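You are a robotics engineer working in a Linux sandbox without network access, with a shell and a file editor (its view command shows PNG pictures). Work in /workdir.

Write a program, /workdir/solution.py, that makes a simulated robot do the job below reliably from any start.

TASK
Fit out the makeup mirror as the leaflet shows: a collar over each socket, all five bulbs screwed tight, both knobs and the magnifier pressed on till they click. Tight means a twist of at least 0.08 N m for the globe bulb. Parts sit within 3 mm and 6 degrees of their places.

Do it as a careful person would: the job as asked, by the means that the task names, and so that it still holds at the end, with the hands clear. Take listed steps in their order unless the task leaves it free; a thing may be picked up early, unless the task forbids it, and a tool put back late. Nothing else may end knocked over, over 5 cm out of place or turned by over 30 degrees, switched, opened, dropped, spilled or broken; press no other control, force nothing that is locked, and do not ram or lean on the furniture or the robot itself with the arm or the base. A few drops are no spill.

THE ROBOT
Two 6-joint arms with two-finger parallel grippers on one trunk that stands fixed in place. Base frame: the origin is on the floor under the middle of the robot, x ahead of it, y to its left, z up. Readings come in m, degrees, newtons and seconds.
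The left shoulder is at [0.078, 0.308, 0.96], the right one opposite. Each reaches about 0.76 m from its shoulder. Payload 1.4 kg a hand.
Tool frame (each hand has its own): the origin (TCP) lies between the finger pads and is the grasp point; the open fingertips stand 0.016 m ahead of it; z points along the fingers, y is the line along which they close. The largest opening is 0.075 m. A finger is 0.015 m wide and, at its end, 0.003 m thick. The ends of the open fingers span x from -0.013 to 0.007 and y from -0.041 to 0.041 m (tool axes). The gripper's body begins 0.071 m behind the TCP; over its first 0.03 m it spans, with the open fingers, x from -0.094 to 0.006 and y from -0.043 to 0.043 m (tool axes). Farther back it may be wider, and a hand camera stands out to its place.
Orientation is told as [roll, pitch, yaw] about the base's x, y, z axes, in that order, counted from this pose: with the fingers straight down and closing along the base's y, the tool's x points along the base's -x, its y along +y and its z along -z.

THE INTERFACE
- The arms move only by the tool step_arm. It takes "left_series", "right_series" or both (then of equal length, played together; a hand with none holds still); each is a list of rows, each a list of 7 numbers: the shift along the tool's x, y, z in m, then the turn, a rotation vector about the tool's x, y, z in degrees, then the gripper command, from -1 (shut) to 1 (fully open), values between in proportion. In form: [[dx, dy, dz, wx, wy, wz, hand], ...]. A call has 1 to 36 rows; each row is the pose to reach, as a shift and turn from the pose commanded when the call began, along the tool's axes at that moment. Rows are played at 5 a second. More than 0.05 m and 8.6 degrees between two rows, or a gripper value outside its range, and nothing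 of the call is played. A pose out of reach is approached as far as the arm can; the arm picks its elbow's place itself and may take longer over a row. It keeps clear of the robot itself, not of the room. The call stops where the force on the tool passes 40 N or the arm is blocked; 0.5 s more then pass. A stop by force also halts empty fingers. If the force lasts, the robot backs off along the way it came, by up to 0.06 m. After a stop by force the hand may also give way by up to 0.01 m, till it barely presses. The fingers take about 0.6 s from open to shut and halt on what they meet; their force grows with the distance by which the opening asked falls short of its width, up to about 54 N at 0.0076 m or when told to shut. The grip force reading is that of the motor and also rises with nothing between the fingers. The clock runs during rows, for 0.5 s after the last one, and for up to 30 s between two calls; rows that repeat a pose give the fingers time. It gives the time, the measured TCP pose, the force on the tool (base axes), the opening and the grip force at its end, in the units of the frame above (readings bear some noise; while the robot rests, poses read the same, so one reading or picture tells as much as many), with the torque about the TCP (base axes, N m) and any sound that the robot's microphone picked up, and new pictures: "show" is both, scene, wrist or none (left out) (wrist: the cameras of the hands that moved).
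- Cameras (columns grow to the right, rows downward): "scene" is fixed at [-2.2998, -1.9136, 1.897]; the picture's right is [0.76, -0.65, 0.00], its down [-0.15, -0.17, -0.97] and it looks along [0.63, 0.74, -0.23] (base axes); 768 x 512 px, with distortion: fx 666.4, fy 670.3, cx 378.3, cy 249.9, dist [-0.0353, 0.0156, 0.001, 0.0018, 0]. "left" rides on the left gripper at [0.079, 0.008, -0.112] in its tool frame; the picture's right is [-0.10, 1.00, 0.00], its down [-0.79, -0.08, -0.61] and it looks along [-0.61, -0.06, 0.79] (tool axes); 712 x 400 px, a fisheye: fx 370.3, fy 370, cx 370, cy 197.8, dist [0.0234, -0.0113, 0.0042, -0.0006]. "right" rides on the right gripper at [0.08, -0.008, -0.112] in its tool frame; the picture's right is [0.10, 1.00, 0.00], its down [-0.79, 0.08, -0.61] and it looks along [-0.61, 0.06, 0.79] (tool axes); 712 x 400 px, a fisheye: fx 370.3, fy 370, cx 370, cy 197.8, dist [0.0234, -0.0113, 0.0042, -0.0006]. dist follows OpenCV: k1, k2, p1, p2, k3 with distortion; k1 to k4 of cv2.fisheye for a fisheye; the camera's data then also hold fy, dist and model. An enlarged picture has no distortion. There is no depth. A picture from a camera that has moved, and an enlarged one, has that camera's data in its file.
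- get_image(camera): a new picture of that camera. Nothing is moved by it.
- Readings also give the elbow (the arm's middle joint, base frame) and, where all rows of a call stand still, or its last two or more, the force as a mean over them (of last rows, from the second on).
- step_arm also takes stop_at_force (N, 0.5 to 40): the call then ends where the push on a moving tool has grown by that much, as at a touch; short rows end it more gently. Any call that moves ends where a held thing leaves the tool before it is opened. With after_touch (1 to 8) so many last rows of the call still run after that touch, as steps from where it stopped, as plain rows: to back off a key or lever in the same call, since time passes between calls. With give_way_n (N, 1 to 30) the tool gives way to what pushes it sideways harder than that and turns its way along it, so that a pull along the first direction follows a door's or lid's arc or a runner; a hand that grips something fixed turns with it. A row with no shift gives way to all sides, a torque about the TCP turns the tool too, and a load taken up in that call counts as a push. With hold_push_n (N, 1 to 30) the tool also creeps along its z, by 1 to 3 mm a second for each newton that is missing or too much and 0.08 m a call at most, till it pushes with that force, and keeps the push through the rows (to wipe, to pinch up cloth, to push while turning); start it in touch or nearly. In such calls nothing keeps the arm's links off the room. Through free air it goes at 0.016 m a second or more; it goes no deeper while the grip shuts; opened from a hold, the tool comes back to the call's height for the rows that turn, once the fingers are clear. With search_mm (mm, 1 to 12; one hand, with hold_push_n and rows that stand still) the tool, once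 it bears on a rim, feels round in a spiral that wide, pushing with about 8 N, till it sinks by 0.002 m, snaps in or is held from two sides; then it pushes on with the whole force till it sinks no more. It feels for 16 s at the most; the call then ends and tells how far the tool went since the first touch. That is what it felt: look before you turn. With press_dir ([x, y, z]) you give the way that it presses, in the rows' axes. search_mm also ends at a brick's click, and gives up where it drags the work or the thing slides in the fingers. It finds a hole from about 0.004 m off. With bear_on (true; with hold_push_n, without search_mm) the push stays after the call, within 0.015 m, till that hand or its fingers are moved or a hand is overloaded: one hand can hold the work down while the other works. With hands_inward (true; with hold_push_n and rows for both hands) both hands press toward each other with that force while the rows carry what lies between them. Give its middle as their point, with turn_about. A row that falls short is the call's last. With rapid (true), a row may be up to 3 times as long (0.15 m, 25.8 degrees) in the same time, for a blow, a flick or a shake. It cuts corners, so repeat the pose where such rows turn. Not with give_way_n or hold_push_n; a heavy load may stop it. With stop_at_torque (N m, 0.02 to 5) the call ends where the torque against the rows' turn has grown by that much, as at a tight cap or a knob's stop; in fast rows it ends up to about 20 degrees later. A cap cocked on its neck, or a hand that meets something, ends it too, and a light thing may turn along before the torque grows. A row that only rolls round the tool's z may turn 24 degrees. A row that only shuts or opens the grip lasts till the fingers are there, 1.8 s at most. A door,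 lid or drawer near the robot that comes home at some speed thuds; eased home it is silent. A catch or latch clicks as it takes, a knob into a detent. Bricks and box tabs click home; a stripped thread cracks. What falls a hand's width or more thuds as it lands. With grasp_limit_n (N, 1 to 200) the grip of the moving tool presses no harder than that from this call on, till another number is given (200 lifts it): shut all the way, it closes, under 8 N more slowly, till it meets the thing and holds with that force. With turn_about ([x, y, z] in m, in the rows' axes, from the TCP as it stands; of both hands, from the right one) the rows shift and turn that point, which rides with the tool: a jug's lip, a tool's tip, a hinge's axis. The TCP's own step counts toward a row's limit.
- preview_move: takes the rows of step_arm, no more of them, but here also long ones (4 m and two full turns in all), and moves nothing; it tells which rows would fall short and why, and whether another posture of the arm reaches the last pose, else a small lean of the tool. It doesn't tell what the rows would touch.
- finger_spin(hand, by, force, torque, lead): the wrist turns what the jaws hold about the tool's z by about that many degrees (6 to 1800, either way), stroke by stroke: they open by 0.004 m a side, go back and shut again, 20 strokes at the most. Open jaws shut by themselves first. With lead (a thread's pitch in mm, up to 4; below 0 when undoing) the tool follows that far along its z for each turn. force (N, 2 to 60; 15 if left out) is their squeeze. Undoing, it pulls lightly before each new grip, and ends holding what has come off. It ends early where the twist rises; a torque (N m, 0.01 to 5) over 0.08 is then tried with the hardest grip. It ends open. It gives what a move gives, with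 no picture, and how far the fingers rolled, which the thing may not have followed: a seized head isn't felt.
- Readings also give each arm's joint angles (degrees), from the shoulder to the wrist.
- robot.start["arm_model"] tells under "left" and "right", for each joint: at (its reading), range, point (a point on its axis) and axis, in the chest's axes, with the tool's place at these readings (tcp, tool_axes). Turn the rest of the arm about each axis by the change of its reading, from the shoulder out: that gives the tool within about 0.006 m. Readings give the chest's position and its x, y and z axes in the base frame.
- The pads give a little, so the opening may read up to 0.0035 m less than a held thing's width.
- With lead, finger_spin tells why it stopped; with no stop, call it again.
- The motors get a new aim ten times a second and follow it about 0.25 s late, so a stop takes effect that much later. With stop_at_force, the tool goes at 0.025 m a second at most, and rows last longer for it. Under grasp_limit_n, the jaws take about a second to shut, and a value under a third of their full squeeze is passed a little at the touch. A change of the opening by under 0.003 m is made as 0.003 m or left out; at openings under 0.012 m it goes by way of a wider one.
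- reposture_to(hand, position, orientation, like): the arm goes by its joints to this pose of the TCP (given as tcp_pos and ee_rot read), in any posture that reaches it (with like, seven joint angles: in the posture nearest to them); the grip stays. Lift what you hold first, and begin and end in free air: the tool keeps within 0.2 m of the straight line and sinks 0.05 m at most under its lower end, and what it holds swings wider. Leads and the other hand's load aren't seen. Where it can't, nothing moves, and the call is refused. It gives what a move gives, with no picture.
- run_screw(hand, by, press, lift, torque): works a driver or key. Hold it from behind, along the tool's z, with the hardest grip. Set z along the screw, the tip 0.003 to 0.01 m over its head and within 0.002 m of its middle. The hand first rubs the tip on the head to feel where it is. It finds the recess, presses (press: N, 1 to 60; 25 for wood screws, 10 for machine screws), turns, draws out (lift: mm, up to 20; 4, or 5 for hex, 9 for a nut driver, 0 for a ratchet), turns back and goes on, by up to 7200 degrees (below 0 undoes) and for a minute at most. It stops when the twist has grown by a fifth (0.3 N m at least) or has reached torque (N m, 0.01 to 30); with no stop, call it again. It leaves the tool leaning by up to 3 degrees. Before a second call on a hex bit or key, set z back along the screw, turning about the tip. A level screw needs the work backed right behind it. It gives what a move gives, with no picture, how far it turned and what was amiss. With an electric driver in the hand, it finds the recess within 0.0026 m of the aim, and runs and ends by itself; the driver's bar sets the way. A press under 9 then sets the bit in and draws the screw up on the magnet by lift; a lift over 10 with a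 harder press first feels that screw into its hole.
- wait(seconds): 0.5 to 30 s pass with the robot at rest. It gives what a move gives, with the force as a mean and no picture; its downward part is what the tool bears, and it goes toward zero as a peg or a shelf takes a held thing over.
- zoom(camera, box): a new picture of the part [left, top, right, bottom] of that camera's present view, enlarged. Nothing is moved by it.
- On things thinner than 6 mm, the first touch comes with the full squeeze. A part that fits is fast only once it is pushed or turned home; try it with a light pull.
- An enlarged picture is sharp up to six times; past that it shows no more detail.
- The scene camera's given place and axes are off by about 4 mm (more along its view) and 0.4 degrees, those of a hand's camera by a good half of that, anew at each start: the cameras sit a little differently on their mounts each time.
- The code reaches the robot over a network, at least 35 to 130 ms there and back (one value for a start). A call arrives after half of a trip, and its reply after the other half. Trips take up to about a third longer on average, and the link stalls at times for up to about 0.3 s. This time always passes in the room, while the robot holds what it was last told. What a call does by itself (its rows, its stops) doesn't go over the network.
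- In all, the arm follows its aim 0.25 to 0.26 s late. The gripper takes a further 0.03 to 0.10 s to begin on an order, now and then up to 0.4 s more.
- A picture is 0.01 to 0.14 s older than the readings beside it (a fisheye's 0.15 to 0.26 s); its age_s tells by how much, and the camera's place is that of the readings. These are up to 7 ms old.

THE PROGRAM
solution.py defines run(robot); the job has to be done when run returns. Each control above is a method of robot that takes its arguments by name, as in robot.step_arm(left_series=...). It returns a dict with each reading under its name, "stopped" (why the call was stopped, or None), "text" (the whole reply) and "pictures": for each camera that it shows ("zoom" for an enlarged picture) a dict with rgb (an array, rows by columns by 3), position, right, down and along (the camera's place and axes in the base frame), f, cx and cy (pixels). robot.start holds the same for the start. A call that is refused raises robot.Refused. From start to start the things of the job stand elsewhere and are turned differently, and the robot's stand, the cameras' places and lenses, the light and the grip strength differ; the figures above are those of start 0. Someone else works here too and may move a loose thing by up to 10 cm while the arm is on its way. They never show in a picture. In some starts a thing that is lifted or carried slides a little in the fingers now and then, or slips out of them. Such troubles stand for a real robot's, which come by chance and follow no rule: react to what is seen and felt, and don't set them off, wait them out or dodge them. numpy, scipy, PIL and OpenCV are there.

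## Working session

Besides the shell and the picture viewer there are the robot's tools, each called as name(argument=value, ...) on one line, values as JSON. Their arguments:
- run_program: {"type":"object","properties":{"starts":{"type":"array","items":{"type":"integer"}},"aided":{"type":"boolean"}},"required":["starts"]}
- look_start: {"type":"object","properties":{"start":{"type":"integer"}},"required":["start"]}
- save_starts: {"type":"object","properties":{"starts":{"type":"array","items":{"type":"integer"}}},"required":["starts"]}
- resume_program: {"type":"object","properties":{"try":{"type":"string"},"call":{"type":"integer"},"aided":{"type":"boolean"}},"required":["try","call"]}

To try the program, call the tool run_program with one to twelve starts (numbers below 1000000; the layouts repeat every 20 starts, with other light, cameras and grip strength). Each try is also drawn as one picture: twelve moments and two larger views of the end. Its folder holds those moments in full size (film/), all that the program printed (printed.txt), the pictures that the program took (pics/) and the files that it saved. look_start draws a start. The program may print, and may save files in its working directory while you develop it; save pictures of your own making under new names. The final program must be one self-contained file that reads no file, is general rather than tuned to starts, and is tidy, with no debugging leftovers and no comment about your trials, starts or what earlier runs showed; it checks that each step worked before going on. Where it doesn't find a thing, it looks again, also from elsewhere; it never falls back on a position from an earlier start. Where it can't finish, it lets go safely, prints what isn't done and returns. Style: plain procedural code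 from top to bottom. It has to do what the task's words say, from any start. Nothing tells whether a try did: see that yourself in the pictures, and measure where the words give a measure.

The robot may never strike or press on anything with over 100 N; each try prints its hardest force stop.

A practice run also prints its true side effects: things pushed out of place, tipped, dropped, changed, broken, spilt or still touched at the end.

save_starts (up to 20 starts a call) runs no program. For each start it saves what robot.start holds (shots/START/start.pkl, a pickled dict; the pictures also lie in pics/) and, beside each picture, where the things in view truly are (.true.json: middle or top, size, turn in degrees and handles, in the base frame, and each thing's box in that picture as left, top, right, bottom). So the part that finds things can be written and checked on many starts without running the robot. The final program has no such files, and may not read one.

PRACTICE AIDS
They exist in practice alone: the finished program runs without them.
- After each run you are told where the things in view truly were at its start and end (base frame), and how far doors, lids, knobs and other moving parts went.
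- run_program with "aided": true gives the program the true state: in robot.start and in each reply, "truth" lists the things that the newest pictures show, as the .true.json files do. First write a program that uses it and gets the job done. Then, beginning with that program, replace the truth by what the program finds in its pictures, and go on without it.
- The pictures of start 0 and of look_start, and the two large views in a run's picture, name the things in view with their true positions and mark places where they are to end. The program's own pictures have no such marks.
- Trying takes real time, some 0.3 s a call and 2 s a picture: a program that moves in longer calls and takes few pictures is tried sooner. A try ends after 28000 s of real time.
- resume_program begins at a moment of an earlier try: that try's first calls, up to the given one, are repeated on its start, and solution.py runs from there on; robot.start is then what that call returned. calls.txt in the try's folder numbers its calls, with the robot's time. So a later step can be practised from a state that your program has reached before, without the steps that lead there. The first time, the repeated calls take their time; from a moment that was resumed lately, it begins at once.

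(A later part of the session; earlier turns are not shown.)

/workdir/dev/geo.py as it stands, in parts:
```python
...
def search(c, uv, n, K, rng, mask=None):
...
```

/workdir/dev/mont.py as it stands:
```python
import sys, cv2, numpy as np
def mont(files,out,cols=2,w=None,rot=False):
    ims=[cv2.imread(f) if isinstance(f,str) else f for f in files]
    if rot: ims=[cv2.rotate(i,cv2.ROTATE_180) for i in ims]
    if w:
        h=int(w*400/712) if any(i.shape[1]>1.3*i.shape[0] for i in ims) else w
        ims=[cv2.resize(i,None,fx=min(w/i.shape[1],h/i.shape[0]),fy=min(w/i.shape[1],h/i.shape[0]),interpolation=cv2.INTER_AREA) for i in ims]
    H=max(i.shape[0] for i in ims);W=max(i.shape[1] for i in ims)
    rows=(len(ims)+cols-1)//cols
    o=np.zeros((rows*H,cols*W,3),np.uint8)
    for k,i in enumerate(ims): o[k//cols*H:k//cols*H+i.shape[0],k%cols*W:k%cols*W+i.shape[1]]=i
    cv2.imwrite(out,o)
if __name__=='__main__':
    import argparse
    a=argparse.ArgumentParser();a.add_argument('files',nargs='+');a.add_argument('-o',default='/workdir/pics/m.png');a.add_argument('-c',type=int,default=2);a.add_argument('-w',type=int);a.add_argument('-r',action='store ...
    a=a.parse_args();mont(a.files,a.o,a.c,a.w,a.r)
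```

```bash
cd /workdir; cat dev/src/35_parts.py
```

```text
# ---------------------------------------------------------------- finding the parts

def finger_outline(view, pose):
    pieces = []
    for side in (1, -1):
        corners = (FINGER_TIP + [0, reading(view['hand'], 'width') / 2, 0]) * [1, side, 1]
        for start, end, count in zip(corners, corners[1:], (8, 4, 3, 8)):
            points = start + np.linspace(0.15, 0.85, count)[:, None] * (end - start)
            pieces.append(edge(points, np.tile(side * unit(end - start), (count, 1)), DARK))
    return pieces


def calibrate_mount(hand):
    """Find how far the camera sits from its given place, by the fingertips in its pictures."""
    for close, spread, reaches in ((False, 3 * MM, (14, 8, 4, 2)), (True, MM, (8, 4, 3))):
        view = take_close_view(hand, placed(tool_pose(hand), [0, 0, 0.008]), 0.05) if close else take_view(hand)
        result = fit(view, finger_outline, view['tool'], loose(spread, 0.0), view['tool'][0], reaches)
        note('mount', hand, result['matched'], result['shown'], result['twist'][:3] @ view['tool'][1] / MM)  #dbg
        if result['matched'] > 25:
            state['mount error'][hand] += result['twist'][:3] @ view['tool'][1]


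def width_of(kind):
    return 2 * PROFILES[kind][:, 0].max()


def height_of(kind):
    return PROFILES[kind][:, 1].max()


def part_outline(kind, hidden=None, lowest=-1.0):
    """A part's outline from some height up, and the rim of what is set into its top."""
    def outline(view, pose):
        points, directions = silhouette(placed(inverse(pose), view['camera'][0]), PROFILES[kind], 48)
        shown = points[:, 2] > lowest
        pieces = [edge(points[shown], directions[shown], TINTS[kind], hidden=hidden)]
        if kind in INLAYS:
            radius, height, tint = INLAYS[kind]
            pieces.append(rim(radius, height, np.linspace(0, 2 * np.pi, 32, endpoint=False), tint, hidden=hidden))
        return pieces
    return outline


def bulb_outline(view, pose):
    """The outline of a bulb that is seen whole: globe, neck and threaded stem."""
    eye = placed(inverse(pose), view['camera'][0])
    pieces = []
    for name, count, others in (('bulb', 48, ['neck']), ('neck', 40, ['bulb']), ('stem', 40, ['neck'])):
        points, directions = silhouette(eye, PROFILES[name], count)
        covered = np.zeros(view['image'].shape[:2], np.uint8)
        for other in others:
            paint_hull(covered, view, placed(pose, solid(PROFILES[other], MM)))
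        free = sample(covered, project(view, placed(pose, points)), order=0) == 0
        pieces.append(edge(points[free], directions[free], None, 2.0 if name == 'stem' else 1.0))
    return pieces


def globe_outline(view, pose):
    return bulb_outline(view, pose)[:2]


def seat_outline(kind):
    """What shows of a part that is in its seat."""
    return globe_outline if kind == 'bulb' else part_outline(kind, lowest=0.007 if kind == 'magnifier' else -1.0)


def outline_contrast(view, kind, feet, hidden):
    """How well the picture agrees with an upright part standing at each of these places."""
    profile = PROFILES[kind]
    rays = unit(feet + UP * profile[:, 1].mean() - view['camera'][0])
    right = unit(np.cross(rays, UP))
    angles = (np.arange(16)[:, None] + 0.5) * np.pi / 8
    normals = np.cos(angles) * right[:, None] + np.sin(angles) * np.cross(right, rays)[:, None]
    level = normals * [1, 1, 0]
    corner = profile[(np.stack([np.linalg.norm(level, axis=2), normals[..., 2]], 2) @ profile.T).argmax(2)]
    border = feet[:, None] + corner[..., :1] * unit(level) + corner[..., 1:] * UP
    pairs = [(border - 1.8 * MM * normals, border + 1.8 * MM * normals, TINTS[kind])]
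    if kind in INLAYS:
        radius, height, tint = INLAYS[kind]
        pairs.append((*(feet[:, None] + circle(radius + step, height, angles[:, 0]) for step in (-2.2 * MM, 1.8 * MM)), tint))
    total, count = 0.0, 0
    for inside, outside, tint in pairs:
        inside, outside = project(view, inside), project(view, outside)
        tinted = np.log(view['image'] + 8) @ tint.astype(np.float32)
        shown = (sample(hidden, inside, order=0, outside=1) + sample(hidden, outside, order=0, outside=1)) == 0
        total += (np.clip((sample(tinted, inside) - sample(tinted, outside)) / 0.25, -0.3, 1.0) * shown).sum(1)
        count += shown.sum(1)
    return total / np.maximum(count + 2, 14 * len(pairs))


def colour_at(view, points):
    """The typical brightness, red over green and green over blue at these points, as logarithms."""
    red, green, blue = (np.log(sample(view['image'][..., k], project(view, points)) + 8) for k in range(3))
    return np.median([green - np.log(208), red - green, green - blue], axis=1)


def ground_under(points):
    """The height of what lies under each point: the frame, the mat or the desk."""
    on_frame = (np.abs(placed(inverse(frame_pose()), points)[..., :2]) < SLAB_HALF).all(-1)
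    on_mat = placed(inverse(state['home']), points)[..., 0] > -state['mat reach']
    return np.where(on_frame, MAT_TOP + SLAB_TOP, np.where(on_mat, MAT_TOP, DESK_TOP))


def find_mat_edge(view):
    """How far the blue mat reaches out in front of the frame's middle."""
    reaches = np.arange(0.12, 0.32, MM)
    lanes = SIDE[view['hand']] * np.linspace(0.1, 0.35, 26)
    points = placed(frame_pose(), [[(-reach, lane, 0.0) for lane in lanes] for reach in reaches])
    blueness = np.median(sample(np.log(view['image'] + 8) @ -BRASS, project(view, points)), axis=1)
    return reaches[6 + np.correlate(blueness, [1] * 6 + [0] + [-1] * 6).argmax()]


def spot_parts(view, kind, around, radius):
    """The feet of the parts of a kind that the view shows within a radius of a place, best first."""
    steps = np.arange(-radius, radius, 2 * MM)
    feet = flat(around) + np.stack([*np.meshgrid(steps, steps), np.zeros((len(steps),) * 2)], 2).reshape(-1, 3)
    feet = feet[np.linalg.norm(feet - flat(around), axis=1) < radius]
    for _, foot in frame_solids():
        feet = feet[np.linalg.norm(feet - flat(placed(frame_pose(), foot)), axis=1) > 0.015]
    if len(feet) == 0:
        return []
    feet[:, 2] = ground_under(feet) + (BULB_STAND if kind == 'bulb' else 0.0)
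    hidden = held_mask(view)
    scores = outline_contrast(view, kind, feet, hidden)
    found = []
    while scores.max() > 0.4:
        foot = feet[scores.argmax()]
        score = scores.max()  #dbg
        scores[np.linalg.norm(feet - foot, axis=1) < 1.5 * PROFILES[kind][:, 0].max()] = 0
        result = fit(view, part_outline(kind, hidden), (foot, np.eye(3)), loose([5 * MM, 5 * MM, MM], 0.3 * DEG), foot, (5, 3, 2))
        radius, height = COLOUR_SPOTS[kind]
        colour = colour_at(view, placed(result['pose'], circle(radius, height, np.arange(12) * np.pi / 6)))
        note('spot', kind, result['pose'][0], 'score %.2f' % score, result['matched'], result['shown'], colour)  #dbg
        if result['matched'] > max(25, 0.6 * result['shown']):
            found.append(result['pose'][0])
    return found


def update_parts(view, kind, around, radius):
    """Replace what is known of the loose parts of a kind near a place by what the view shows."""
    found = spot_parts(view, kind, around, radius)
    state['parts'][kind] = found + [foot for foot in state['parts'][kind] if np.linalg.norm(flat(foot - around)) > radius
                                    and all(np.linalg.norm(foot - new) > 0.015 for new in found)]
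    return found


def measure_held(hand, outline=None):
    """Fit the held part in a picture and in an enlarged one."""
    held = state['held'][hand]
    kind = held['kind']
    outline = outline or (bulb_outline if kind == 'bulb' else part_outline(kind))
    for close, spread, reaches in ((False, loose(2.5 * MM, 4 * DEG), (8, 5, 3, 2)), (True, loose(1.5 * MM, 3 * DEG), (10, 6, 4, 3))):
        middle = placed(compose(tool_pose(hand), held['pose']), UP * height_of(kind) / 2)
        view = take_close_view(hand, middle, 0.6 * max(width_of(kind), height_of(kind)) + 0.008) if close else take_view(hand)
        result = fit(view, outline, compose(view['tool'], held['pose']), spread, middle, reaches)
        note('held', kind, result['matched'], result['shown'], 'twist', result['twist'][:3] / MM, result['twist'][3:] / DEG)  #dbg
        if result['matched'] > 0.4 * result['shown']:
            held['pose'] = compose(inverse(view['tool']), result['pose'])
        elif close:
            raise Mishap(f'the {kind} is not seen in the fingers')


def measure_seated(hand, kind, seat, height):
    """A part on its seat: how far off its foot is sideways, the foot's height and the tilt; None if it isn't seen."""
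    look(hand)
    pose = (seat_point(seat, height), np.eye(3))
    view = take_close_view(hand, placed(pose, UP * 0.55 * height_of(kind)), 0.5 * max(width_of(kind), height_of(kind)) + 0.01)
    result = fit(view, seat_outline(kind), pose, loose([MM, MM, 3 * MM], 2 * DEG), placed(pose, UP * 0.01), (14, 8, 5, 3))
    foot = placed(inverse(frame_pose()), result['pose'][0])
    note('seated', kind, seat, result['matched'], result['shown'], '%.2f %.2f z %.2f' % (*((foot[:2] - SEATS[seat]) / MM), foot[2] / MM), 'tilt', result['pose'][1][:2, 2] / DEG, 'T', tr(kind if kind != 'bulb' else 'globe', seat_point(seat, height)))  #dbg
    if result['matched'] < 0.5 * result['shown']:
        return None
    return {'aside': np.linalg.norm(foot[:2] - SEATS[seat]), 'height': foot[2], 'tilt': np.arccos(result['pose'][1][2, 2])}
```

```bash
cd /workdir; cat dev/src/40_move.py
```

```text
# ---------------------------------------------------------------- moving among the things

def obstacles():
    """What stands about, as kinds and foot points."""
    things = [(kind, foot) for kind, feet in state['parts'].items() for foot in feet]
    return things + [(kind, placed(frame_pose(), foot)) for kind, foot in frame_solids()]


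def clearance(pose, opening, spared):
    """The least gap between the gripper at a pose and the things round the spared point."""
    finger = MM * np.array([(-4, 4, 16), (5, 4, 16), (-19, 4, 0), (7, 6, 0), (-38, 8, -20), (9, 12, -20), (9, 18, -45),
                            (-65, 12, -45), (-94, 8, -71), (9, 25, -71)]) + [0, opening / 2, 0]
    camera = MM * np.array([(x, y, z) for x, z in ((60, -95), (100, -125), (85, -150)) for y in (-30, 0, 30)])
    points = placed(pose, np.vstack([finger, finger * [1, -1, 1], camera]))
    gaps = [(np.abs(placed(inverse(frame_pose()), points)) - [*SLAB_HALF, SLAB_TOP - 0.004]).max(1).min()]
    for kind, foot in obstacles():
        if np.linalg.norm(flat(foot - spared)) > 0.01:
            beside = np.linalg.norm((points - foot)[:, :2], axis=1) - width_of(kind) / 2
            gaps.append(np.maximum(beside, points[:, 2] - foot[2] - height_of(kind)).min())
    return min(gaps)


def passing_height(hand, goal):
    """The height of the TCP at which the hand and its load clear all that stands near the way to a goal."""
    way = np.linspace(flat(tool_pose(hand)[0]), flat(goal[0]), 12)
    tops = [foot[2] + height_of(kind) for kind, foot in obstacles() if np.linalg.norm(way - flat(foot), axis=1).min() < 0.16]
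    held = state['held'][hand]
    hang = max(0.017, -(goal[1] @ held['pose'][0])[2]) if held else 0.017
    return max(tops + [MAT_TOP + SOCKET_TOP]) + hang + 0.02


def travel(hand, goal):
    """Go to a true pose: up, across and down."""
    end = as_read(hand, goal)
    state['seen offset'][hand] = np.zeros(6)
    for _ in range(3):
        start = state['command'][hand]
        path = []
        if np.linalg.norm(flat(end[0] - start[0])) > 0.02 or np.linalg.norm(twist_between(start, end)[3:]) > 12 * DEG:
            lift = passing_height(hand, goal) + end[0][2] - goal[0][2]
            path = [drawn_in(hand, shifted(pose, UP * (lift - pose[0][2]))) for pose in (start, end) if pose[0][2] < lift - 0.003]
        play({hand: path + [end]}, pace=0.02 if state['held'][hand] else 0.03)
        if np.linalg.norm(read_pose(hand)[0] - end[0]) < 0.02:
            return
    raise Mishap(f'the {hand} hand did not get where it was sent')


def lift(hand, rise, pace=0.008):
    return play({hand: [drawn_in(hand, shifted(state['command'][hand], UP * rise))]}, pace=pace)


def park(hand):
    goal = leaning(hand, arm_base(hand) + [0.27, 0.06 * SIDE[hand], MAT_TOP + 0.2], 15 * DEG)
    if np.linalg.norm(tool_pose(hand)[0] - goal[0]) > 0.03:
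        travel(hand, goal)


def park_other(hand):
    park(HANDS[1 - HANDS.index(hand)])


def run_in(hand, command):
    """Come down to a command always from the same side, so that the joints' friction acts alike."""
    aside = 0.008 * (np.cross(UP, outward(hand, command)) - outward(hand, command))
    top = shifted(command, UP * 0.011)
    state['seen offset'][hand] = np.zeros(6)
    play({hand: [shifted(top, UP * 0.004), shifted(top, aside + UP * 0.008), top, command]}, pace=0.008)


def steer(hand, find_goal, tolerance, tries):
    """Come down to a goal, and correct the command till the pictures show the tool there."""
    run_in(hand, as_read(hand, find_goal(None)))
    for attempt in range(tries):
        view = look(hand)
        miss = twist_between(view['tool'], find_goal(view))
        note('miss', miss[:3] / MM, miss[3:] / DEG)  #dbg
        if attempt == tries - 1 or (np.linalg.norm(miss[:2]) < tolerance and np.linalg.norm(miss[3:5]) < 1.2 * DEG):
            return miss
        run_in(hand, twisted(state['command'][hand], miss * (0.7 if np.linalg.norm(miss[:3]) < 3 * MM else 1.0)))


def look_over(hand, place):
    """Look down on a place from above and in front."""
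    away = flat(place) - arm_base(hand)
    position = arm_base(hand) + unit(away) * np.clip(np.linalg.norm(away) - 0.06, 0.3, 0.51) + UP * (MAT_TOP + 0.15)
    park_other(hand)
    travel(hand, leaning(hand, position, 15 * DEG))
    return look(hand)


def side_of(hand):
    """The middle of the place beside the frame where a hand's parts are laid out."""
    return flat(placed(state['home'], [-0.12, 0.28 * SIDE[hand], 0.0]))


def survey():
    """Let each hand see the frame from several poses, which shows its errors, and find the mat and the parts."""
    reaches = []
    for hand in HANDS:
        for position, lean, swing in (([0.42, 0.10, 0.93], 20, 0), ([0.48, 0.05, 0.88], 20, -35), ([0.46, 0.08, 0.88], 15, 35)):
            travel(hand, leaning(hand, np.array(position) * [1, SIDE[hand], 1], lean * DEG, swing * DEG * SIDE[hand]))
            if swing == 0:
                calibrate_mount(hand)
            look(hand)
        park(hand)
        reaches.append(find_mat_edge(look(hand)))
    state['home'], state['mat reach'] = frame_pose(), np.mean(reaches)
    note('home', state['home'][0], reaches, tr('frame'))  #dbg
    for hand in HANDS:
        view = look_over(hand, side_of(hand))
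        for kind in HAND_FOR:
            if HAND_FOR[kind] == hand:
                update_parts(view, kind, side_of(hand), 0.22)
    note('parts', {kind: [list(np.round(foot[:2], 3).tolist()) for foot in feet] for kind, feet in state['parts'].items()})  #dbg
```

```bash
cd /workdir; cat dev/src/50_handle.py
```

```text
# ---------------------------------------------------------------- taking up a part

def grip_pose(hand, kind, foot, lean, swing=0.0):
    """The tool's pose for gripping an upright part."""
    point, height = GRIP[kind]
    position, axes = leaning(hand, foot + UP * height, lean, swing)
    return position - axes @ point, axes


def lean_for(hand, kind, seat):
    """The least lean of the fingers at which a hand can work on a seat, or None."""
    swings = (-SWING, SWING) if kind == 'bulb' else (0.0,)
    for lean in np.arange(LEAN[kind], 46 * DEG, 2.5 * DEG):
        if all(reachable(hand, grip_pose(hand, kind, seat_point(seat, MOUTH[kind] + 0.015), lean, swing)) for swing in swings):
            return lean
    return None


def plan_grip(kind, seat):
    """A known part of this kind, and the hand, lean and swing that take it to the seat with most room."""
    options = []
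    for hand in sorted(HANDS, key=lambda hand: hand != HAND_FOR[kind]):
        least = lean_for(hand, kind, seat)
        for foot in state['parts'][kind] if least else []:
            for swing in np.array([0, 20, -20, 40, -40, 60, -60]) * DEG:
                leans = (lean for lean in np.arange(least, 46 * DEG, 5 * DEG)
                         if reachable(hand, grip_pose(hand, kind, foot + UP * 0.05, lean, swing)))
                lean = next(leans, None)
                if lean:
                    room = clearance(grip_pose(hand, kind, foot, lean, swing), width_of(kind) + JAW_ROOM, foot)
                    cost = 0.003 * abs(swing) + 0.01 * (lean - least) + 0.01 * foot[0] + 0.001 * abs(foot[1]) - min(room, 0.006)
                    options.append((cost, hand, foot, lean, swing, room))
                    if room > 0.006:
                        break
        if options:
            best = min(options, key=lambda option: option[0])
            note('plan', kind, seat, best[1], best[2], 'lean %.0f swing %.0f room %.1f' % (best[3] / DEG, best[4] / DEG, best[5] / MM))  #dbg
            return best[1:5]
    return None


def search_for(kind, seat):
    """Plan the grip of a part; if none is known within reach, look over the mat and the frame for one."""
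    hands = sorted(HANDS, key=lambda hand: hand != HAND_FOR[kind])
    places = [(hand, place) for hand in hands for place in (side_of(hand), frame_pose()[0], side_of(hand) + [0.15, 0, 0], side_of(hand) - [0.1, 0, 0])]
    for hand, place in places:
        plan = plan_grip(kind, seat)
        if plan:
            return plan
        update_parts(look_over(hand, place), kind, place, 0.22)
    raise Mishap(f'no {kind} is found within reach')


def pick(kind, seat):
    """Take up a part for this seat; returns the hand that holds it."""
    hand, foot, lean, swing = search_for(kind, seat)
    above = UP * (height_of(kind) - GRIP[kind][1] + 0.022)
    park_other(hand)
    set_jaws({hand: width_of(kind) + JAW_ROOM})
    travel(hand, shifted(grip_pose(hand, kind, foot, lean, swing), above + UP * 0.02))
    seen = [foot]

    def find_goal(view):
        if view is not None:
            found = update_parts(view, kind, seen[-1], 0.015)
            if not found:
                update_parts(look_over(hand, foot), kind, foot, 0.14)
                raise Mishap(f'the {kind} is not where it was seen')
            seen.append(found[0])
        return shifted(grip_pose(hand, kind, seen[-1], lean, swing), above)

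    miss = steer(hand, find_goal, 2 * MM, 4)
    lift(hand, miss[2] - above[2])
    view = look(hand)
    result = fit(view, globe_outline if kind == 'bulb' else part_outline(kind), (seen[-1], np.eye(3)),
                 loose([3 * MM, 3 * MM, 1.5 * MM], 0.3 * DEG), seen[-1], (8, 5, 3, 2))
    miss = twist_between(view['tool'], grip_pose(hand, kind, result['pose'][0], lean, swing))
    note('at grip', result['matched'], result['shown'], miss[:3] / MM, miss[3:] / DEG)  #dbg
    if result['matched'] < 0.4 * result['shown']:
        raise Mishap(f'the {kind} is not seen between the fingers')
    set_jaws({hand: 0.0}, SQUEEZE[kind])
    pose = compose(inverse(view['tool']), result['pose'])
    state['held'][hand] = {'kind': kind, 'lean': lean, 'pose': shifted(pose, placed(pose, UP * GRIP[kind][1]) * [0, -1, 0])}
    state['parts'][kind] = [other for other in state['parts'][kind] if other is not seen[-1]]
    lift(hand, 0.035)
    measure_held(hand)
    return hand


def let_go(hand):
    """Open the fingers and draw them up off the part."""
    kind = state['held'][hand]['kind']
    state['held'][hand] = None
    set_jaws({hand: width_of(kind) + JAW_ROOM})
    lift(hand, 0.03)


def carry_pose(hand, foot, swing=0.0):
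    """The tool's pose at which the held part stands upright on this point."""
    held = state['held'][hand]
    axes = leaning(hand, foot, held['lean'], swing)[1]
    axes = turn(np.cross(axes @ held['pose'][1][:, 2], UP)) @ axes
    return foot - axes @ held['pose'][0], axes


def held_height(hand):
    """The height of the held part's foot over the frame's underside."""
    return placed(tool_pose(hand), state['held'][hand]['pose'][0])[2] - MAT_TOP


# ---------------------------------------------------------------- fitting a part

def insert(hand, seat):
    """Bring the held part over its seat and lower it till it is seen to have gone in."""
    kind = state['held'][hand]['kind']
    depth = min(MOUTH[kind] - RESTING[kind] + MM, 0.007)
    travel(hand, carry_pose(hand, seat_point(seat, MOUTH[kind] + 0.025)))
    for offset in [np.zeros(3), np.zeros(3), *circle(1.2 * MM, 0.0, np.arange(6) * 2.1 + np.arange(6) // 3)]:
        look(hand)
        measure_held(hand)
        miss = steer(hand, lambda view: carry_pose(hand, seat_point(seat, MOUTH[kind] + 0.004) + offset), 0.9 * MM, 6)
        for sink in (0.004 + depth - miss[2], 0.004):
            lift(hand, -sink, pace=0.003)
            look(hand)
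            note('lowered', kind, seat, (placed(inverse(frame_pose()), placed(tool_pose(hand), state['held'][hand]['pose'][0])) - [*SEATS[seat], 0]) / MM, reading(hand, 'contact_force'))  #dbg
            if held_height(hand) < MOUTH[kind] - 0.4 * depth:
                measure_held(hand, seat_outline(kind))
                if held_height(hand) < MOUTH[kind] - 0.4 * depth:
                    lift(hand, min(0.0, RESTING[kind] - held_height(hand)), pace=0.003)
                    return
        lift(hand, 0.03)
    raise Mishap(f'the {kind} did not go into its seat')


def press_home(hand, kind, seat):
    """Press on a part in its seat with the shut fingertips, harder by steps; True once it clicks."""
    lean = lean_for(hand, kind, seat) or LEAN[kind]

    def goal(rise):
        position, axes = leaning(hand, seat_point(seat, RESTING[kind] + height_of(kind) + rise), lean)
        return position - axes @ PRESS_POINT, axes

    set_jaws({hand: 0.0}, 20)
    miss = steer(hand, lambda view: goal(0.005), 2 * MM, 4)
    lift(hand, miss[2] - 0.008, pace=0.003)
    start = read_pose(hand)
    for force in (4, 8, 12, 15, 18, 21, 24, 28):
        pose = shifted(start, UP * (read_pose(hand)[0] - start[0]))
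        text = play({hand: [loaded(hand, pose, -UP * force, placed(pose, PRESS_POINT))]}, pace=0.008, rest=2)
        note('press', force, (placed(inverse(frame_pose()), placed(tool_pose(hand), PRESS_POINT)) - [*SEATS[seat], 0]) / MM, reading(hand, 'contact_force'))  #dbg
        if 'snap' in text or 'click' in text:
            break
    play({hand: [start, shifted(start, UP * 0.03)]}, pace=0.008, rest=0)
    set_jaws({hand: width_of(kind) + JAW_ROOM})
    return 'snap' in text or 'click' in text


def stroke(hand, seat, angle):
    """Turn the gripped bulb clockwise with a light push; True if the twist rose to tight."""
    tool, axis = tool_pose(hand), seat_point(seat, 0.0)
    error = twist_between(as_read(hand, tool), read_pose(hand))
    path = [loaded(hand, twisted(as_read(hand, twisted(tool, [0, 0, 0, 0, 0, -turned], axis)), error), -UP * 3)
            for turned in np.linspace(0, angle, int(angle / (10 * DEG)) + 2)]
    before = read_pose(hand)  #dbg
    play({hand: path[:1]}, rest=0)
    text = play({hand: path[1:]}, rest=1, stop_at_torque=TIGHT)
    note('stroke', '%.1f' % (twist_between(before, read_pose(hand))[5] / DEG), 'T', reading(hand, 'wrist_torque'), 'F', reading(hand, 'contact_force'), 'g %.1f' % reading(hand, 'grip_force'))  #dbg
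    play({hand: [read_pose(hand)]}, rest=0)
    return 'the torque grew' in text


def screw_in(hand, seat):
    """Turn the bulb down stroke by stroke, till it is home and twice stops the hand with its twist."""
    lean, height, stops = lean_for(hand, 'bulb', seat) or state['held'][hand]['lean'], RESTING['bulb'], 0
    stroke(hand, seat, SWING)
    state['held'][hand] = None
    state['fitted'].append(('bulb', seat))
    for count in range(26):
        set_jaws({hand: 0.06})
        foot = seat_point(seat, height)
        swung = twist_between(grip_pose(hand, 'bulb', foot, lean), tool_pose(hand))[5]
        state['seen offset'][hand] = np.zeros(6)
        play({hand: [as_read(hand, grip_pose(hand, 'bulb', foot, lean, swing)) for swing in np.linspace(swung, SWING, 6)]})
        if stops or count % 4 == 0:
            seen = measure_seated(hand, 'bulb', seat, height)
            height = seen['height'] if seen else height
            if stops >= 2 and seen and height < SEATED['bulb'] + MM:
                lift(hand, 0.055)
                return
        set_jaws({hand: 0.0}, SQUEEZE['bulb'])
        stops = stops + 1 if stroke(hand, seat, 2 * SWING) else 0
        height = max(SEATED['bulb'], height - PITCH * SWING / np.pi)
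    raise Mishap('the bulb did not come tight')


def fit_part(kind, seat):
    hand = pick(kind, seat)
    insert(hand, seat)
    if kind == 'bulb':
        return screw_in(hand, seat)
    let_go(hand)
    state['fitted'].append((kind, seat))
    seen = measure_seated(hand, kind, seat, RESTING[kind])
    clicked = kind == 'collar' or press_home(hand, kind, seat)
    if kind != 'collar':
        seen = measure_seated(hand, kind, seat, SEATED[kind])
    if not (clicked and seen and seen['aside'] < 2.5 * MM and seen['height'] < SEATED[kind] + 1.5 * MM and seen['tilt'] < 4 * DEG):
        note('NOT SEATED', kind, seat, clicked, seen)  #dbg
```

```bash
cd /workdir; cat dev/src/60_shift.py dev/src/80_start.py dev/src/90_dbg.py dev/m_full.py dev/build.sh dev/sm.sh dev/lg.sh
```

```text
# ---------------------------------------------------------------- shifting the frame

def shove(points, target):
    """Move both hands, which bear on these points of the frame, till the frame is seen at a pose."""
    for _ in range(3):
        ways = {hand: placed(target, point) - placed(frame_pose(), point) for hand, point in points.items()}
        if max(np.linalg.norm(way) for way in ways.values()) < 0.007:
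            break
        start = {hand: read_pose(hand) for hand in HANDS}
        paths = {}
        for hand, way in ways.items():
            poses = [shifted(start[hand], (way + 0.003 * unit(way)) * share) for share in (0.0, 0.5, 1.0)]
            paths[hand] = [loaded(hand, pose, 3.5 * unit(way), placed(pose, TIP)) for pose in poses]
        play(paths, pace=0.008)
        play({hand: [read_pose(hand)] for hand in HANDS})
        state['mean'][30:32] += np.mean([read_pose(hand)[0] - start[hand][0] for hand in HANDS], 0)[:2]
        loosen_frame(4 * MM, 2 * DEG)
        look('left')
        note('shoved', frame_pose()[0], state['mean'][32] / DEG, 'target', target[0], tr('frame'))  #dbg


def bring_hands(points, opening):
    """Lower each hand's fingertips to a point of the frame."""
    for hand, point in points.items():
        def goal(lean, rise):
            position, axes = leaning(hand, placed(frame_pose(), point) + UP * rise, lean)
            return position - axes @ TIP, axes

        lean = next((lean for lean in np.arange(32, 51, 3) * DEG if reachable(hand, goal(lean, 0.03))), None)
        if lean is None:
            raise Mishap('the frame is out of reach')
        set_jaws({hand: opening}, 10)
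        for _ in range(3):
            travel(hand, goal(lean, 0.03))
            miss = twist_between(look(hand)['tool'], goal(lean, 0.0))
            if np.linalg.norm(miss[:2]) < 0.008:
                break
        play({hand: [twisted(state['command'][hand], miss)]}, pace=0.008)


def leave_frame():
    play({hand: [drawn_in(hand, shifted(state['command'][hand], UP * 0.05))] for hand in HANDS})
    loosen_frame(MM, 0.5 * DEG)
    for hand in HANDS:
        look(hand)
    note('frame', frame_pose()[0], state['mean'][32] / DEG, tr('frame'))  #dbg


def draw_frame(target):
    """Take the frame by its two near sockets and slide it to a pose."""
    points = {hand: [*SEATS['near ' + hand], SLAB_TOP + 0.0105] for hand in HANDS}
    bring_hands(points, 0.04)
    set_jaws({hand: 0.0 for hand in HANDS}, 40)
    shove(points, target)
    set_jaws({hand: 0.04 for hand in HANDS})
    leave_frame()


def push_frame(target):
    """Push the frame away by its front edge, with the shut fingers of both hands."""
    points = {hand: [-SLAB_HALF[0] - 0.022, 0.085 * SIDE[hand], 0.014] for hand in HANDS}
    ahead = frame_pose()[1][:, 0]
    bring_hands(points, 0.0)
    play({hand: [shifted(state['command'][hand], 0.014 * ahead)] for hand in HANDS}, pace=0.008)
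    shove(points, target)
    play({hand: [shifted(state['command'][hand], -0.015 * ahead)] for hand in HANDS})
    leave_frame()


def work_place(overhang):
    """Where the frame has the mat's edge at this distance before its middle, in the free lane between the parts."""
    target = placed(state['home'], [overhang - state['mat reach'], 0.0, 0.0])
    sides = [foot[1] - np.sign(foot[1] - target[1]) * (width_of(kind) / 2 + 0.01 * (kind == 'bulb') + SLAB_HALF[1] + 0.012)
             for kind, feet in state['parts'].items() for foot in feet]
    feet = [foot for feet in state['parts'].values() for foot in feet]
    low = max([side for side, foot in zip(sides, feet) if foot[1] < target[1]], default=-1.0)
    high = min([side for side, foot in zip(sides, feet) if foot[1] > target[1]], default=1.0)
    target[1] = np.clip(-0.02, low, high) if low < high else (low + high) / 2
    return target, state['home'][1]


# ---------------------------------------------------------------- the job

def begin(robot):
    arm_errors = np.r_[np.array([0.7, 0.7, 0.7, 2.5, 2.0, 2.5]) * DEG, [2.5 * MM] * 3, [0.4 * DEG] * 3, [8 * MM] * 3]
    state.clear()
    state.update({'robot': robot, 'readings': dict(robot.start), 'fitted': [], 'wide view': {},
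                  'parts': {kind: [] for kind in HAND_FOR},
                  'jaws': {hand: 1.0 for hand in HANDS}, 'held': {hand: None for hand in HANDS},
                  'balance': {hand: np.ones(3, np.float32) for hand in HANDS},
                  'chain': {hand: arm_chain(robot.start, hand) for hand in HANDS},
                  'lead': {hand: np.zeros(6) for hand in HANDS},
                  'mount error': {hand: np.zeros(3) for hand in HANDS},
                  'seen offset': {hand: np.zeros(6) for hand in HANDS},
                  'mean': np.r_[np.zeros(30), 0.64, 0.0, 0.0],
                  'covariance': np.diag(np.r_[arm_errors, arm_errors, 0.03, 0.03, 5 * DEG]) ** 2})
    state['command'] = {hand: read_pose(hand) for hand in HANDS}
    state['sent'] = dict(state['command'])
    state['camera place'] = {hand: placed(inverse(read_pose(hand)), robot.start['pictures'][hand]['position']) for hand in HANDS}

import pickle, time, traceback
np.set_printoptions(precision=4, suppress=True, linewidth=220)
DBG = {'file': None, 'views': [], 'n': 0, 'calls': 0}
def fmt(a):
    if isinstance(a, np.ndarray) and a.dtype.kind == 'f':
        return '[' + ' '.join(('%.4f' if np.abs(a).max() < 1 and np.abs(a).max() > 0.3 else '%.1f' if np.abs(a).max() > 2 else '%.3f') % v for v in a.ravel()) + ']'
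    if isinstance(a, (float, np.floating)): return '%.4g' % a
    return str(a)
def note(*a):
    if DBG['file'] is None: DBG['file'] = open('dbg.txt', 'w')
    print('%6.1f' % state['readings']['t'], *[fmt(x) for x in a], file=DBG['file'], flush=True)
def trace(reply, paths):
    extra = [l for l in reply['text'].split('\n') if not l.startswith(('left_', 'right_', 'chest', 't:', 'stops so far', 'left joints', 'right joints'))]
    extra = [l for l in extra if 'allow a turn' not in l]
    if extra: note('   !!', extra)
    for h in paths:
        note('      .', h[0], reading(h, 'tcp_pos'), 'err', (read_pose(h)[0] - state['command'][h][0]) / MM, 'rot', reading(h, 'ee_rot'), 'F', reading(h, 'contact_force'), 'T', reading(h, 'wrist_torque'), 'w %.1f' % (reading(h, 'width') / MM), 'g %.0f' % reading(h, 'grip_force'), 'q', reading(h, 'joint angles'))
def flush_views():
    if DBG.get('vf') is None:
        DBG['vf'] = open('views.pkl', 'wb'); pickle.dump({k: v for k, v in state['robot'].start.items() if k != 'pictures'}, DBG['vf'])
    for v in DBG['views']: pickle.dump(v, DBG['vf'])
    DBG['views'] = []; DBG['vf'].flush()
def keep_view(view):
    flush_views()
    DBG['n'] += 1; view['n'] = DBG['n']; view['marks'] = []
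    snap = {k: v for k, v in state.items() if k not in ('robot', 'wide view', 'readings')}
    snap['readings'] = {k: v for k, v in state['readings'].items() if k not in ('pictures', 'arm_model')}
    DBG['views'].append({'n': DBG['n'], 'calls': DBG['calls'], 'hand': view['hand'], 'picture': dict(view['picture'], rgb=cv2.imencode('.png', view['picture']['rgb'], [cv2.IMWRITE_PNG_COMPRESSION, 1])[1]), 'state': pickle.dumps(snap), 'marks': view['marks']})
    note('view', DBG['n'], view['hand'], 'zoom' if view['scale'] > 1.1 else '', 'call', DBG['calls'])
def load_views(path, keep=None):
    f = open(path, 'rb'); d = pickle.load(f)
    if 'views' in d: return d
    views = []
    while True:
        try: v = pickle.load(f)
        except Exception: break
        if keep is None or v['n'] in keep: views.append(v)
    return {'start': d, 'views': views}
def keep_fit(view, pixels, matched, miss):
    view.setdefault('marks', []).append((pixels, matched, miss))
def truth(name):
    return [t for t in state['readings'].get('truth', []) if name in t['name']]
def dump():
    flush_views()
def restore(robot, run, n):
    import glob
    d = load_views(glob.glob(f'/workdir/runs/{run}*')[0] + '/views.pkl', [n])
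    v = [v for v in d['views'] if v['n'] == n][0]
    state.clear(); state.update(pickle.loads(v['state'])); state['robot'] = robot; state['wide view'] = {}
    state['readings'].update(robot.start)
    DBG['n'] = 1000
    for hand in HANDS: take_view(hand)
def tr(name, near=None):
    l = [(t['centre'], t['tilt'], t['yaw']) for t in truth(name)]
    return l if near is None or not l else min(l, key=lambda t: np.linalg.norm(np.array(t[0]) - near))
def attempt(kind, seat):
    for _ in range(5):
        note('==== ', kind, seat)
        try:
            return fit_part(kind, seat)
        except Mishap as trouble:
            note('MISHAP', trouble, [(t['name'], t['centre'], t['tilt']) for t in truth(kind)])
            if any(state['held'].values()) or (kind, seat) in state['fitted']: raise
            for hand in HANDS: lift(hand, 0.04)
    raise Mishap('gave up')
def run(robot):
    begin(robot)
    try:
        survey()
        draw_frame(work_place(0.125))
        attempt('magnifier', 'ring')
        for seat in SHAFTS: attempt('knob', seat)
        draw_frame(work_place(0.028))
        for seat in ('top', 'far right', 'far left', 'near right', 'near left'): attempt('collar', seat)
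        for seat in ('top', 'far left', 'far right'): attempt('bulb', seat)
        push_frame(work_place(0.08))
        for seat in ('near left', 'near right'): attempt('bulb', seat)
        push_frame(state['home'])
        for hand in HANDS: park(hand)
        note('ALL DONE', 'cpu', time.process_time())
    except Exception:
        note(traceback.format_exc())
    dump()
#!/bin/bash
# usage: build.sh mainfile
cd /workdir; cat dev/src/[0-8]*.py dev/src/90_dbg.py dev/$1 > solution.py; cat dev/src/[0-8]*.py dev/src/90_dbg.py > dev/lib.py; python3 -m py_compile solution.py
#!/bin/bash
# compact summary of a run
/workdir/dev/lg.sh $1 | grep -E "====|lowered|!!|MISHAP|NOT|frame \[|plan|miss|ALL DONE|Error|Mishap|stroke" | awk '/====/{printf "\n%d %s %s %s:", $1,$3,$4,$5; n=0; next} /plan/{printf " L%s/%s", $(NF-4), $(NF-2); next} /MISHAP/{printf " <%s>", substr($0,8,110); next} / miss /{printf "m"; next} /lowered/{match($0,/\[[^]]*\]/); printf " %s", substr($0,RSTART,RLENGTH); next} /snap/{printf " snap"; next} /stroke/{n++; next} /torque grew/{printf " T%d", n; next} / frame /{printf " F%s,%s,%s", substr($3,2,5),substr($4,1,6),substr($6,1,4); next} {printf " <%s>", substr($0,8,90)}'; echo
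#!/bin/bash
# usage: lg.sh [run] ; prints dbg without pose lines
d=$(ls -d /workdir/runs/${1}* | tail -1)
grep -vE "UNSETTLED|view [0-9]|frame fit|  twist|spot|  \. [lr] " $d/dbg.txt | cut -c1-${W:-170}
```

```bash
cd /workdir; for s in 1 4 5; do echo "=== start $s"; W=210 dev/lg.sh 023_start$s | tail -32 | grep -v -E "^\s+(File|return|\^|raise|hand =|measure|attempt)" | tail -14; grep -E "view [0-9]" runs/023_start$s/dbg.txt | tail -4; done
```

```text
=== start 1
 499.3 seated collar near right 77 80 0.71 -1.11 z 25.43 tilt [-0.091 0.005] T ([0.409, -0.113, 0.781], 0, -129.0)
 499.3 ====  collar near left
 499.3 plan collar near left left [0.6145 0.1437 0.7472] lean 30 swing 0 room 7.8
 507.7 miss [-1.5 -0.5 -2.7] [0.198 -0.213 0.002]
 509.9 at grip 70 80 [-0.5692 0.2226 -0.4470] [0.251 -0.168 0.160]
 514.4 held collar 34 80 twist [1.4 -0.6 2.3] [-2.5 -5.7 0.2]
 514.4 held collar 20 80 twist [-0.5097 0.3084 0.5222] [-0.8622 -0.0055 0.5008]
 514.4 MISHAP the collar is not seen in the fingers [('bulb collar', [0.584, -0.014, 0.781], 0), ('bulb collar', [0.518, -0.112, 0.781], 0), ('bulb collar', [0.409, -0.113, 0.781], 0), ('bulb collar', [0.517, 0
 514.4 Traceback (most recent call last):
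    for seat in ('top', 'far right', 'far left', 'near right', 'near left'): attempt('collar', seat)
                                                                             ~~~~~~~^^^^^^^^^^^^^^^^
    ~~~~~~~~~~~~^^^^^^
<run_path>.Mishap: the collar is not seen in the fingers

 507.7 view 159 left  call 344
 509.9 view 160 left  call 346
 514.4 view 161 left  call 349
 514.4 view 162 left zoom call 350
=== start 4
 489.4 ====  collar near left
 489.4 plan collar near left left [0.5670 0.2155 0.7471] lean 30 swing 0 room 70.6
 498.1 miss [-1.6 -2.3 -1.5] [0.1465 0.1154 -0.6208]
 501.1 miss [0.4956 0.4289 -0.6094] [-0.1201 0.0842 0.3790]
 503.3 at grip 72 80 [-0.0258 0.5737 0.4437] [-0.1869 -0.0219 0.4774]
 507.8 held collar 35 80 twist [2.4 -0.4 1.5] [-4.5 -5.0 -0.2]
 507.8 held collar 20 80 twist [-0.4975 0.0522 0.3990] [1.053 -0.890 1.120]
 507.8 MISHAP the collar is not seen in the fingers [('bulb collar', [0.592, -0.024, 0.781], 0), ('bulb collar', [0.523, -0.121, 0.781], 0), ('bulb collar', [0.557, 0.215, 0.787], 1), ('bulb collar', [0.528, 0.
 507.8 Traceback (most recent call last):
    for seat in ('top', 'far right', 'far left', 'near right', 'near left'): attempt('collar', seat)
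                                                                             ~~~~~~~^^^^^^^^^^^^^^^^
    ~~~~~~~~~~~~^^^^^^
<run_path>.Mishap: the collar is not seen in the fingers

 501.1 view 144 left  call 324
 503.3 view 145 left  call 326
 507.8 view 146 left  call 329
 507.8 view 147 left zoom call 330
=== start 5
 370.6 ====  collar far right
 370.6 plan collar far right left [0.4830 0.2406 0.7473] lean 37 swing 0 room 16.9
 378.4 miss [0.706 0.215 -1.895] [0.4701 0.3528 -0.1638]
 380.6 at grip 66 80 [3.1 -0.2 2.6] [0.3703 -0.2828 -0.1571]
 384.8    !! ['stopped in row 7 (left hand): the held thing left the tool; the commanded pose is now the measured one']
 384.8 held collar 6 80 twist [0.482 0.919 -1.287] [-0.5218 -0.8075 0.0288]
 384.8 held collar 2 80 twist [0.3564 0.1593 0.0064] [0.153 0.067 0.043]
 384.8 MISHAP the collar is not seen in the fingers [('bulb collar', [0.584, -0.02, 0.781], 0), ('bulb collar', [0.475, 0.242, 0.755], 0), ('bulb collar', [0.545, 0.24, 0.755], 0), ('bulb collar', [0.475, 0.31,
 384.8 Traceback (most recent call last):
    for seat in ('top', 'far right', 'far left', 'near right', 'near left'): attempt('collar', seat)
                                                                             ~~~~~~~^^^^^^^^^^^^^^^^
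    ~~~~~~~~~~~~^^^^^^
<run_path>.Mishap: the collar is not seen in the fingers

 378.4 view 109 left  call 244
 380.6 view 110 left  call 246
 384.8 view 111 left  call 249
 384.8 view 112 left zoom call 250
```

```bash
cd /workdir; python3 dev/vw.py 160 161 162 -r 023_start1 -c 3 -w 560 -o pics/a.png; python3 dev/vw.py 145 146 147 -r 023_start4 -c 3 -w 560 -o pics/b.png; python3 -c "
from PIL import Image
a=Image.open('pics/a.png');b=Image.open('pics/b.png')
m=Image.new('RGB',(max(a.width,b.width),a.height+b.height));m.paste(a,(0,0));m.paste(b,(0,a.height));m.save('pics/m.png')"; for s in 1 4; do grep -B8 -A1 "held collar 3[45] 80" runs/023_start$s/dbg.txt | cut -c1-200; done
```

```text
 509.9       . l [0.6047 0.1527 0.7617] err [0.0403 0.0485 0.5411] rot [0.9 -26.4 -18.9] F [0.2000 0.7000 0.8000] T [0.000 0.040 -0.020] w 52.5 g 0 q [15.2 64.0 0.0 58.0 31.6 89.3 -3.3]
 509.9 view 160 left  call 346
 509.9 frame fit left 0.002 99 141
 509.9   twist [-0.3 -0.3 -2.6] [0.216 -0.150 0.066] offset [0.3 0.4 2.6] frame [0.4750 -0.0200] 0.03108
 509.9 at grip 70 80 [-0.5692 0.2226 -0.4470] [0.251 -0.168 0.160]
 512.3       . l [0.6039 0.1532 0.7584] err [-0.8 0.5 -2.8] rot [1.0 -26.3 -18.6] F [-3.5 1.7 1.9] T [0.030 -0.030 0.020] w 36.3 g 26 q [15.2 64.2 0.0 58.5 31.1 89.5 -3.1]
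 514.4       . l [0.6017 0.1528 0.7880] err [-3.0 0.1 -8.2] rot [1.0 -25.6 -18.7] F [-0.400 -0.200 -1.700] T [-0.030 -0.010 -0.010] w 36.3 g 27 q [15.3 61.7 0.0 56.1 36.6 89.5 -3.1]
 514.4 view 161 left  call 349
 514.4 held collar 34 80 twist [1.4 -0.6 2.3] [-2.5 -5.7 0.2]
 514.4 view 162 left zoom call 350
 503.3       . l [0.5559 0.2134 0.7673] err [1.087 0.731 1.040] rot [0.8 -29.7 -10.0] F [-0.3 -0.9 2.2] T [0.010 0.030 -0.020] w 52.2 g 0 q [10.2 47.3 0.0 90.6 12.4 90.9 0.2]
 503.3 view 145 left  call 326
 503.3 frame fit left 0.002 94 144
 503.3   twist [0.156 -1.693 -0.950] [-0.001 -0.026 -0.045] offset [-0.168 1.636 0.937] frame [0.4821 -0.0218] -1.366
 503.3 at grip 72 80 [-0.0258 0.5737 0.4437] [-0.1869 -0.0219 0.4774]
 505.6       . l [0.5548 0.2138 0.7643] err [-0.013 1.131 -1.960] rot [0.8 -29.7 -10.0] F [-1.300 0.200 0.600] T [-0.010 0.010 0.010] w 36.6 g 20 q [10.2 47.4 0.0 91.1 11.8 90.9 0.2]
 507.8       . l [0.5530 0.2137 0.7963] err [-1.8 1.0 -5.0] rot [0.9 -29.0 -10.0] F [-0.200 0.300 -1.500] T [0.000 -0.040 0.000] w 36.6 g 21 q [10.2 43.7 0.0 89.2 18.1 90.9 0.2]
 507.8 view 146 left  call 329
 507.8 held collar 35 80 twist [2.4 -0.4 1.5] [-4.5 -5.0 -0.2]
 507.8 view 147 left zoom call 330
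```

View /workdir/pics/m.png

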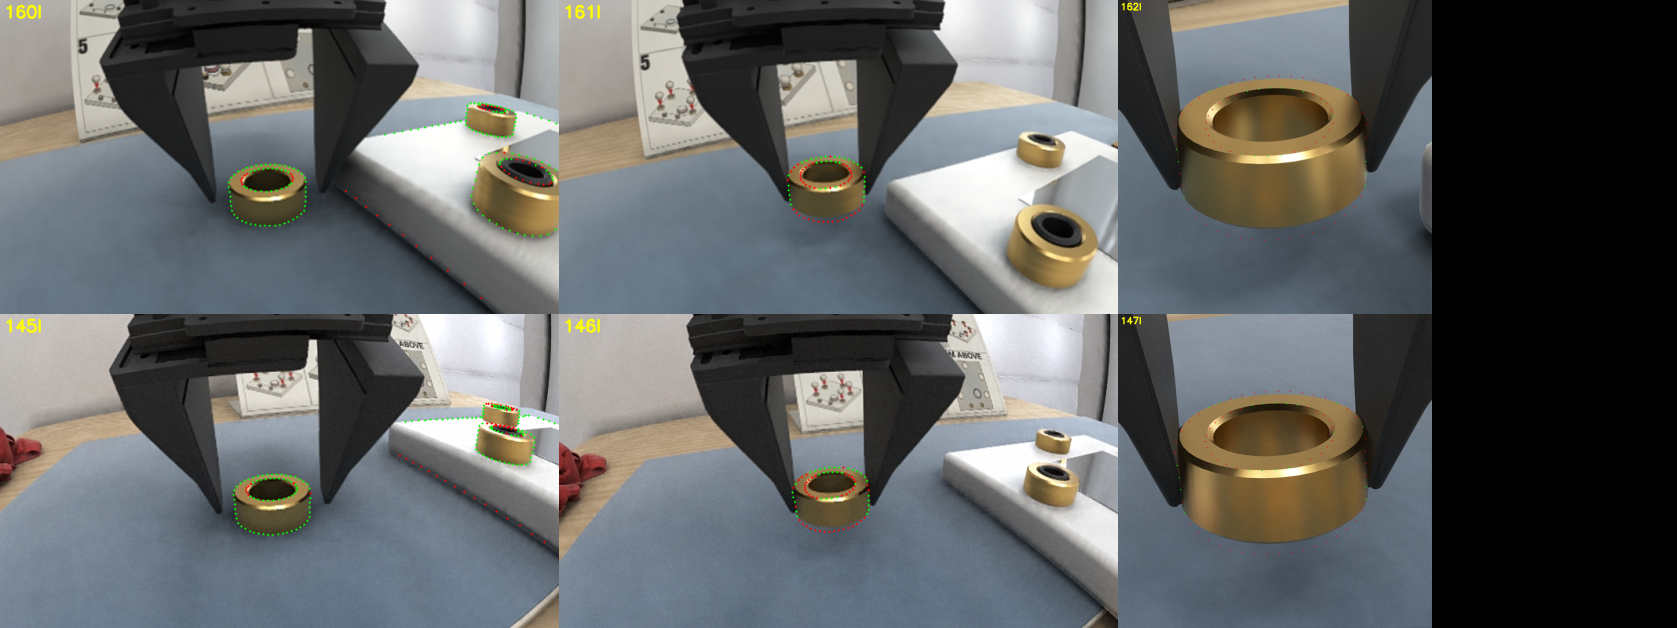

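```bash
cd /workdir
python3 - <<'EOF'
import glob,re,numpy as np,collections
S=collections.defaultdict(list)
for d in sorted(glob.glob('runs/02[13]_*')):
    last=None
    for l in open(d+'/dbg.txt'):
        if ' view ' in l: last='zoom' if 'zoom' in l else 'wide'
        m=re.search(r' held (\w+) (\d+) (\d+) twist \[(.*?)\] \[(.*?)\]',l)
        if m: S[m[1],last].append((int(m[2])/int(m[3]),*map(float,m[4].split()),*map(float,m[5].split())))
for k,v in sorted(S.items()):
    v=np.array(v); print(k,len(v),'share pct',np.percentile(v[:,0],[0,5,25,50,75]).round(2),'|twist| 50/95/max',np.percentile(np.linalg.norm(v[:,1:4],axis=1),[50,95,100]).round(1),np.percentile(np.linalg.norm(v[:,4:6],axis=1),[50,95,100]).round(1))
EOF
cat dev/f2.py; cat dev/vw.py; du -sh runs; df -h /workdir | tail -1
```

```text
('bulb', 'wide') 78 share pct [0.57 0.62 0.72 0.78 0.82] |twist| 50/95/max [0.6 2.  3.6] [0.7 2.2 4.9]
('bulb', 'zoom') 78 share pct [0.67 0.73 0.79 0.82 0.85] |twist| 50/95/max [0.3 1.4 2.7] [0.5 1.4 2. ]
('collar', 'wide') 108 share pct [0.08 0.74 0.82 0.88 0.91] |twist| 50/95/max [0.8 2.2 3.7] [ 0.3  1.5 13.4]
('collar', 'zoom') 108 share pct [0.02 0.72 0.79 0.84 0.88] |twist| 50/95/max [0.8 1.7 1.8] [0.3 0.6 1.4]
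('knob', 'wide') 55 share pct [0.71 0.75 0.79 0.82 0.86] |twist| 50/95/max [0.6 3.3 4.4] [1.1 1.9 3.4]
('knob', 'zoom') 55 share pct [0.71 0.77 0.81 0.85 0.85] |twist| 50/95/max [0.3 1.2 1.2] [1.1 1.7 2.1]
('magnifier', 'wide') 30 share pct [0.43 0.48 0.63 0.7  0.84] |twist| 50/95/max [0.7 1.6 3. ] [0.8 1.4 1.5]
('magnifier', 'zoom') 30 share pct [0.86 0.86 0.9  0.92 0.95] |twist| 50/95/max [0.3 0.6 0.6] [0.8 1.3 1.3]
import os,sys,pickle
sys.path.insert(0,'/workdir/dev'); os.chdir('/tmp')
from lib import *
import lib
from vw import load, draw
from mont import mont
from scipy.optimize import least_squares
def remake(d,n):
    v=[v for v in d['views'] if v['n']==n][0]
    class R:
        start=d['start']
        def get_image(camera): return {'pictures':{camera:dict(v['picture'],cx=v['picture']['cx']-FISHEYE_SHIFT[0],cy=v['picture']['cy']-FISHEYE_SHIFT[1])}}
        def zoom(camera,box): return {'pictures':{'zoom':v['picture']}}
    begin(R); state.update(pickle.loads(v['state'])); state['robot']=R
    return take_view(v['hand'],None if 'model' in v['picture'] else [0,0,1,1])
if __name__=='__main__':
    d=load(sys.argv[1]); ims=[]; it=[]
    for n in map(int,sys.argv[2:]):
        z=remake(d,n); pose=compose(z['tool'],state['held']['right']['pose'])
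        r=fit(z,bulb_outline,pose,loose(3*MM,4*DEG),placed(pose,UP*0.03),(16,10,6,4,3)); print(r['matched'],r['shown'],r['twist'][:3]/MM,r['twist'][3:]/DEG)
        ims.append(draw(z,up=1)); it.append((z,r['pose']))
    mont(ims,'/workdir/pics/m.png',2)
import pickle,sys,cv2,numpy as np,glob,os
sys.path.insert(0,'/workdir/dev')
from mont import mont
from lib import load_views
def rundir(r):
    if r in (None,'last'): return sorted(glob.glob('/workdir/runs/*'))[-1]
    return sorted(glob.glob(f'/workdir/runs/{r}*'))[0]
def load(r=None,keep=None):
    d=load_views(rundir(r)+'/views.pkl',keep)
    for v in d['views']:
        v['picture']['rgb']=cv2.imdecode(v['picture']['rgb'],1)
    return d
def draw(v,marks=True,gamma=1.0,up=1):
    im=np.ascontiguousarray(v['picture']['rgb'][...,::-1]).copy()
    if gamma!=1: im=(255*(im/255.)**gamma).astype(np.uint8)
    if up>1: im=cv2.resize(im,None,fx=up,fy=up,interpolation=cv2.INTER_CUBIC)
    if marks:
        for px,m,miss in v['marks']:
            for p,ok in zip(px,m):
                if np.abs(p).max()<5000: cv2.circle(im,(int(round((p[0]+.5)*up-.5)),int(round((p[1]+.5)*up-.5))),1,(0,255,0) if ok else (0,0,255),-1)
    im=cv2.rotate(im,cv2.ROTATE_180)
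    cv2.putText(im,str(v['n'])+v['hand'][0],(5,22),0,0.7,(0,255,255),2)
    return im
if __name__=='__main__':
    import argparse
    a=argparse.ArgumentParser();a.add_argument('ns',nargs='+');a.add_argument('-r',default=None);a.add_argument('-c',type=int,default=2);a.add_argument('-w',type=int);a.add_argument('-n',action='store_true');a.add_argument('-g',type=float,default=1);a.add_argument('-u',type=int,default=1);a.add_argument('-o',default='/workdir/pics/m.png')
    a=a.parse_args()
    ns=[]
    for s in a.ns:
        ns+=list(range(int(s.split('-')[0]),int(s.split('-')[-1])+1))
    d=load_views(rundir(a.r)+'/views.pkl',ns); V={v['n']:v for v in d['views']}
    ims=[]
    for n in ns:
        if n in V:
            v=V[n]; v=dict(v,picture=dict(v['picture'],rgb=cv2.imdecode(v['picture']['rgb'],1))); ims.append(draw(v,not a.n,a.g,a.u))
    mont(ims,a.o,a.c,a.w)
2.9G	runs
/dev/vda        252G  4.4G   77G   6% /
```

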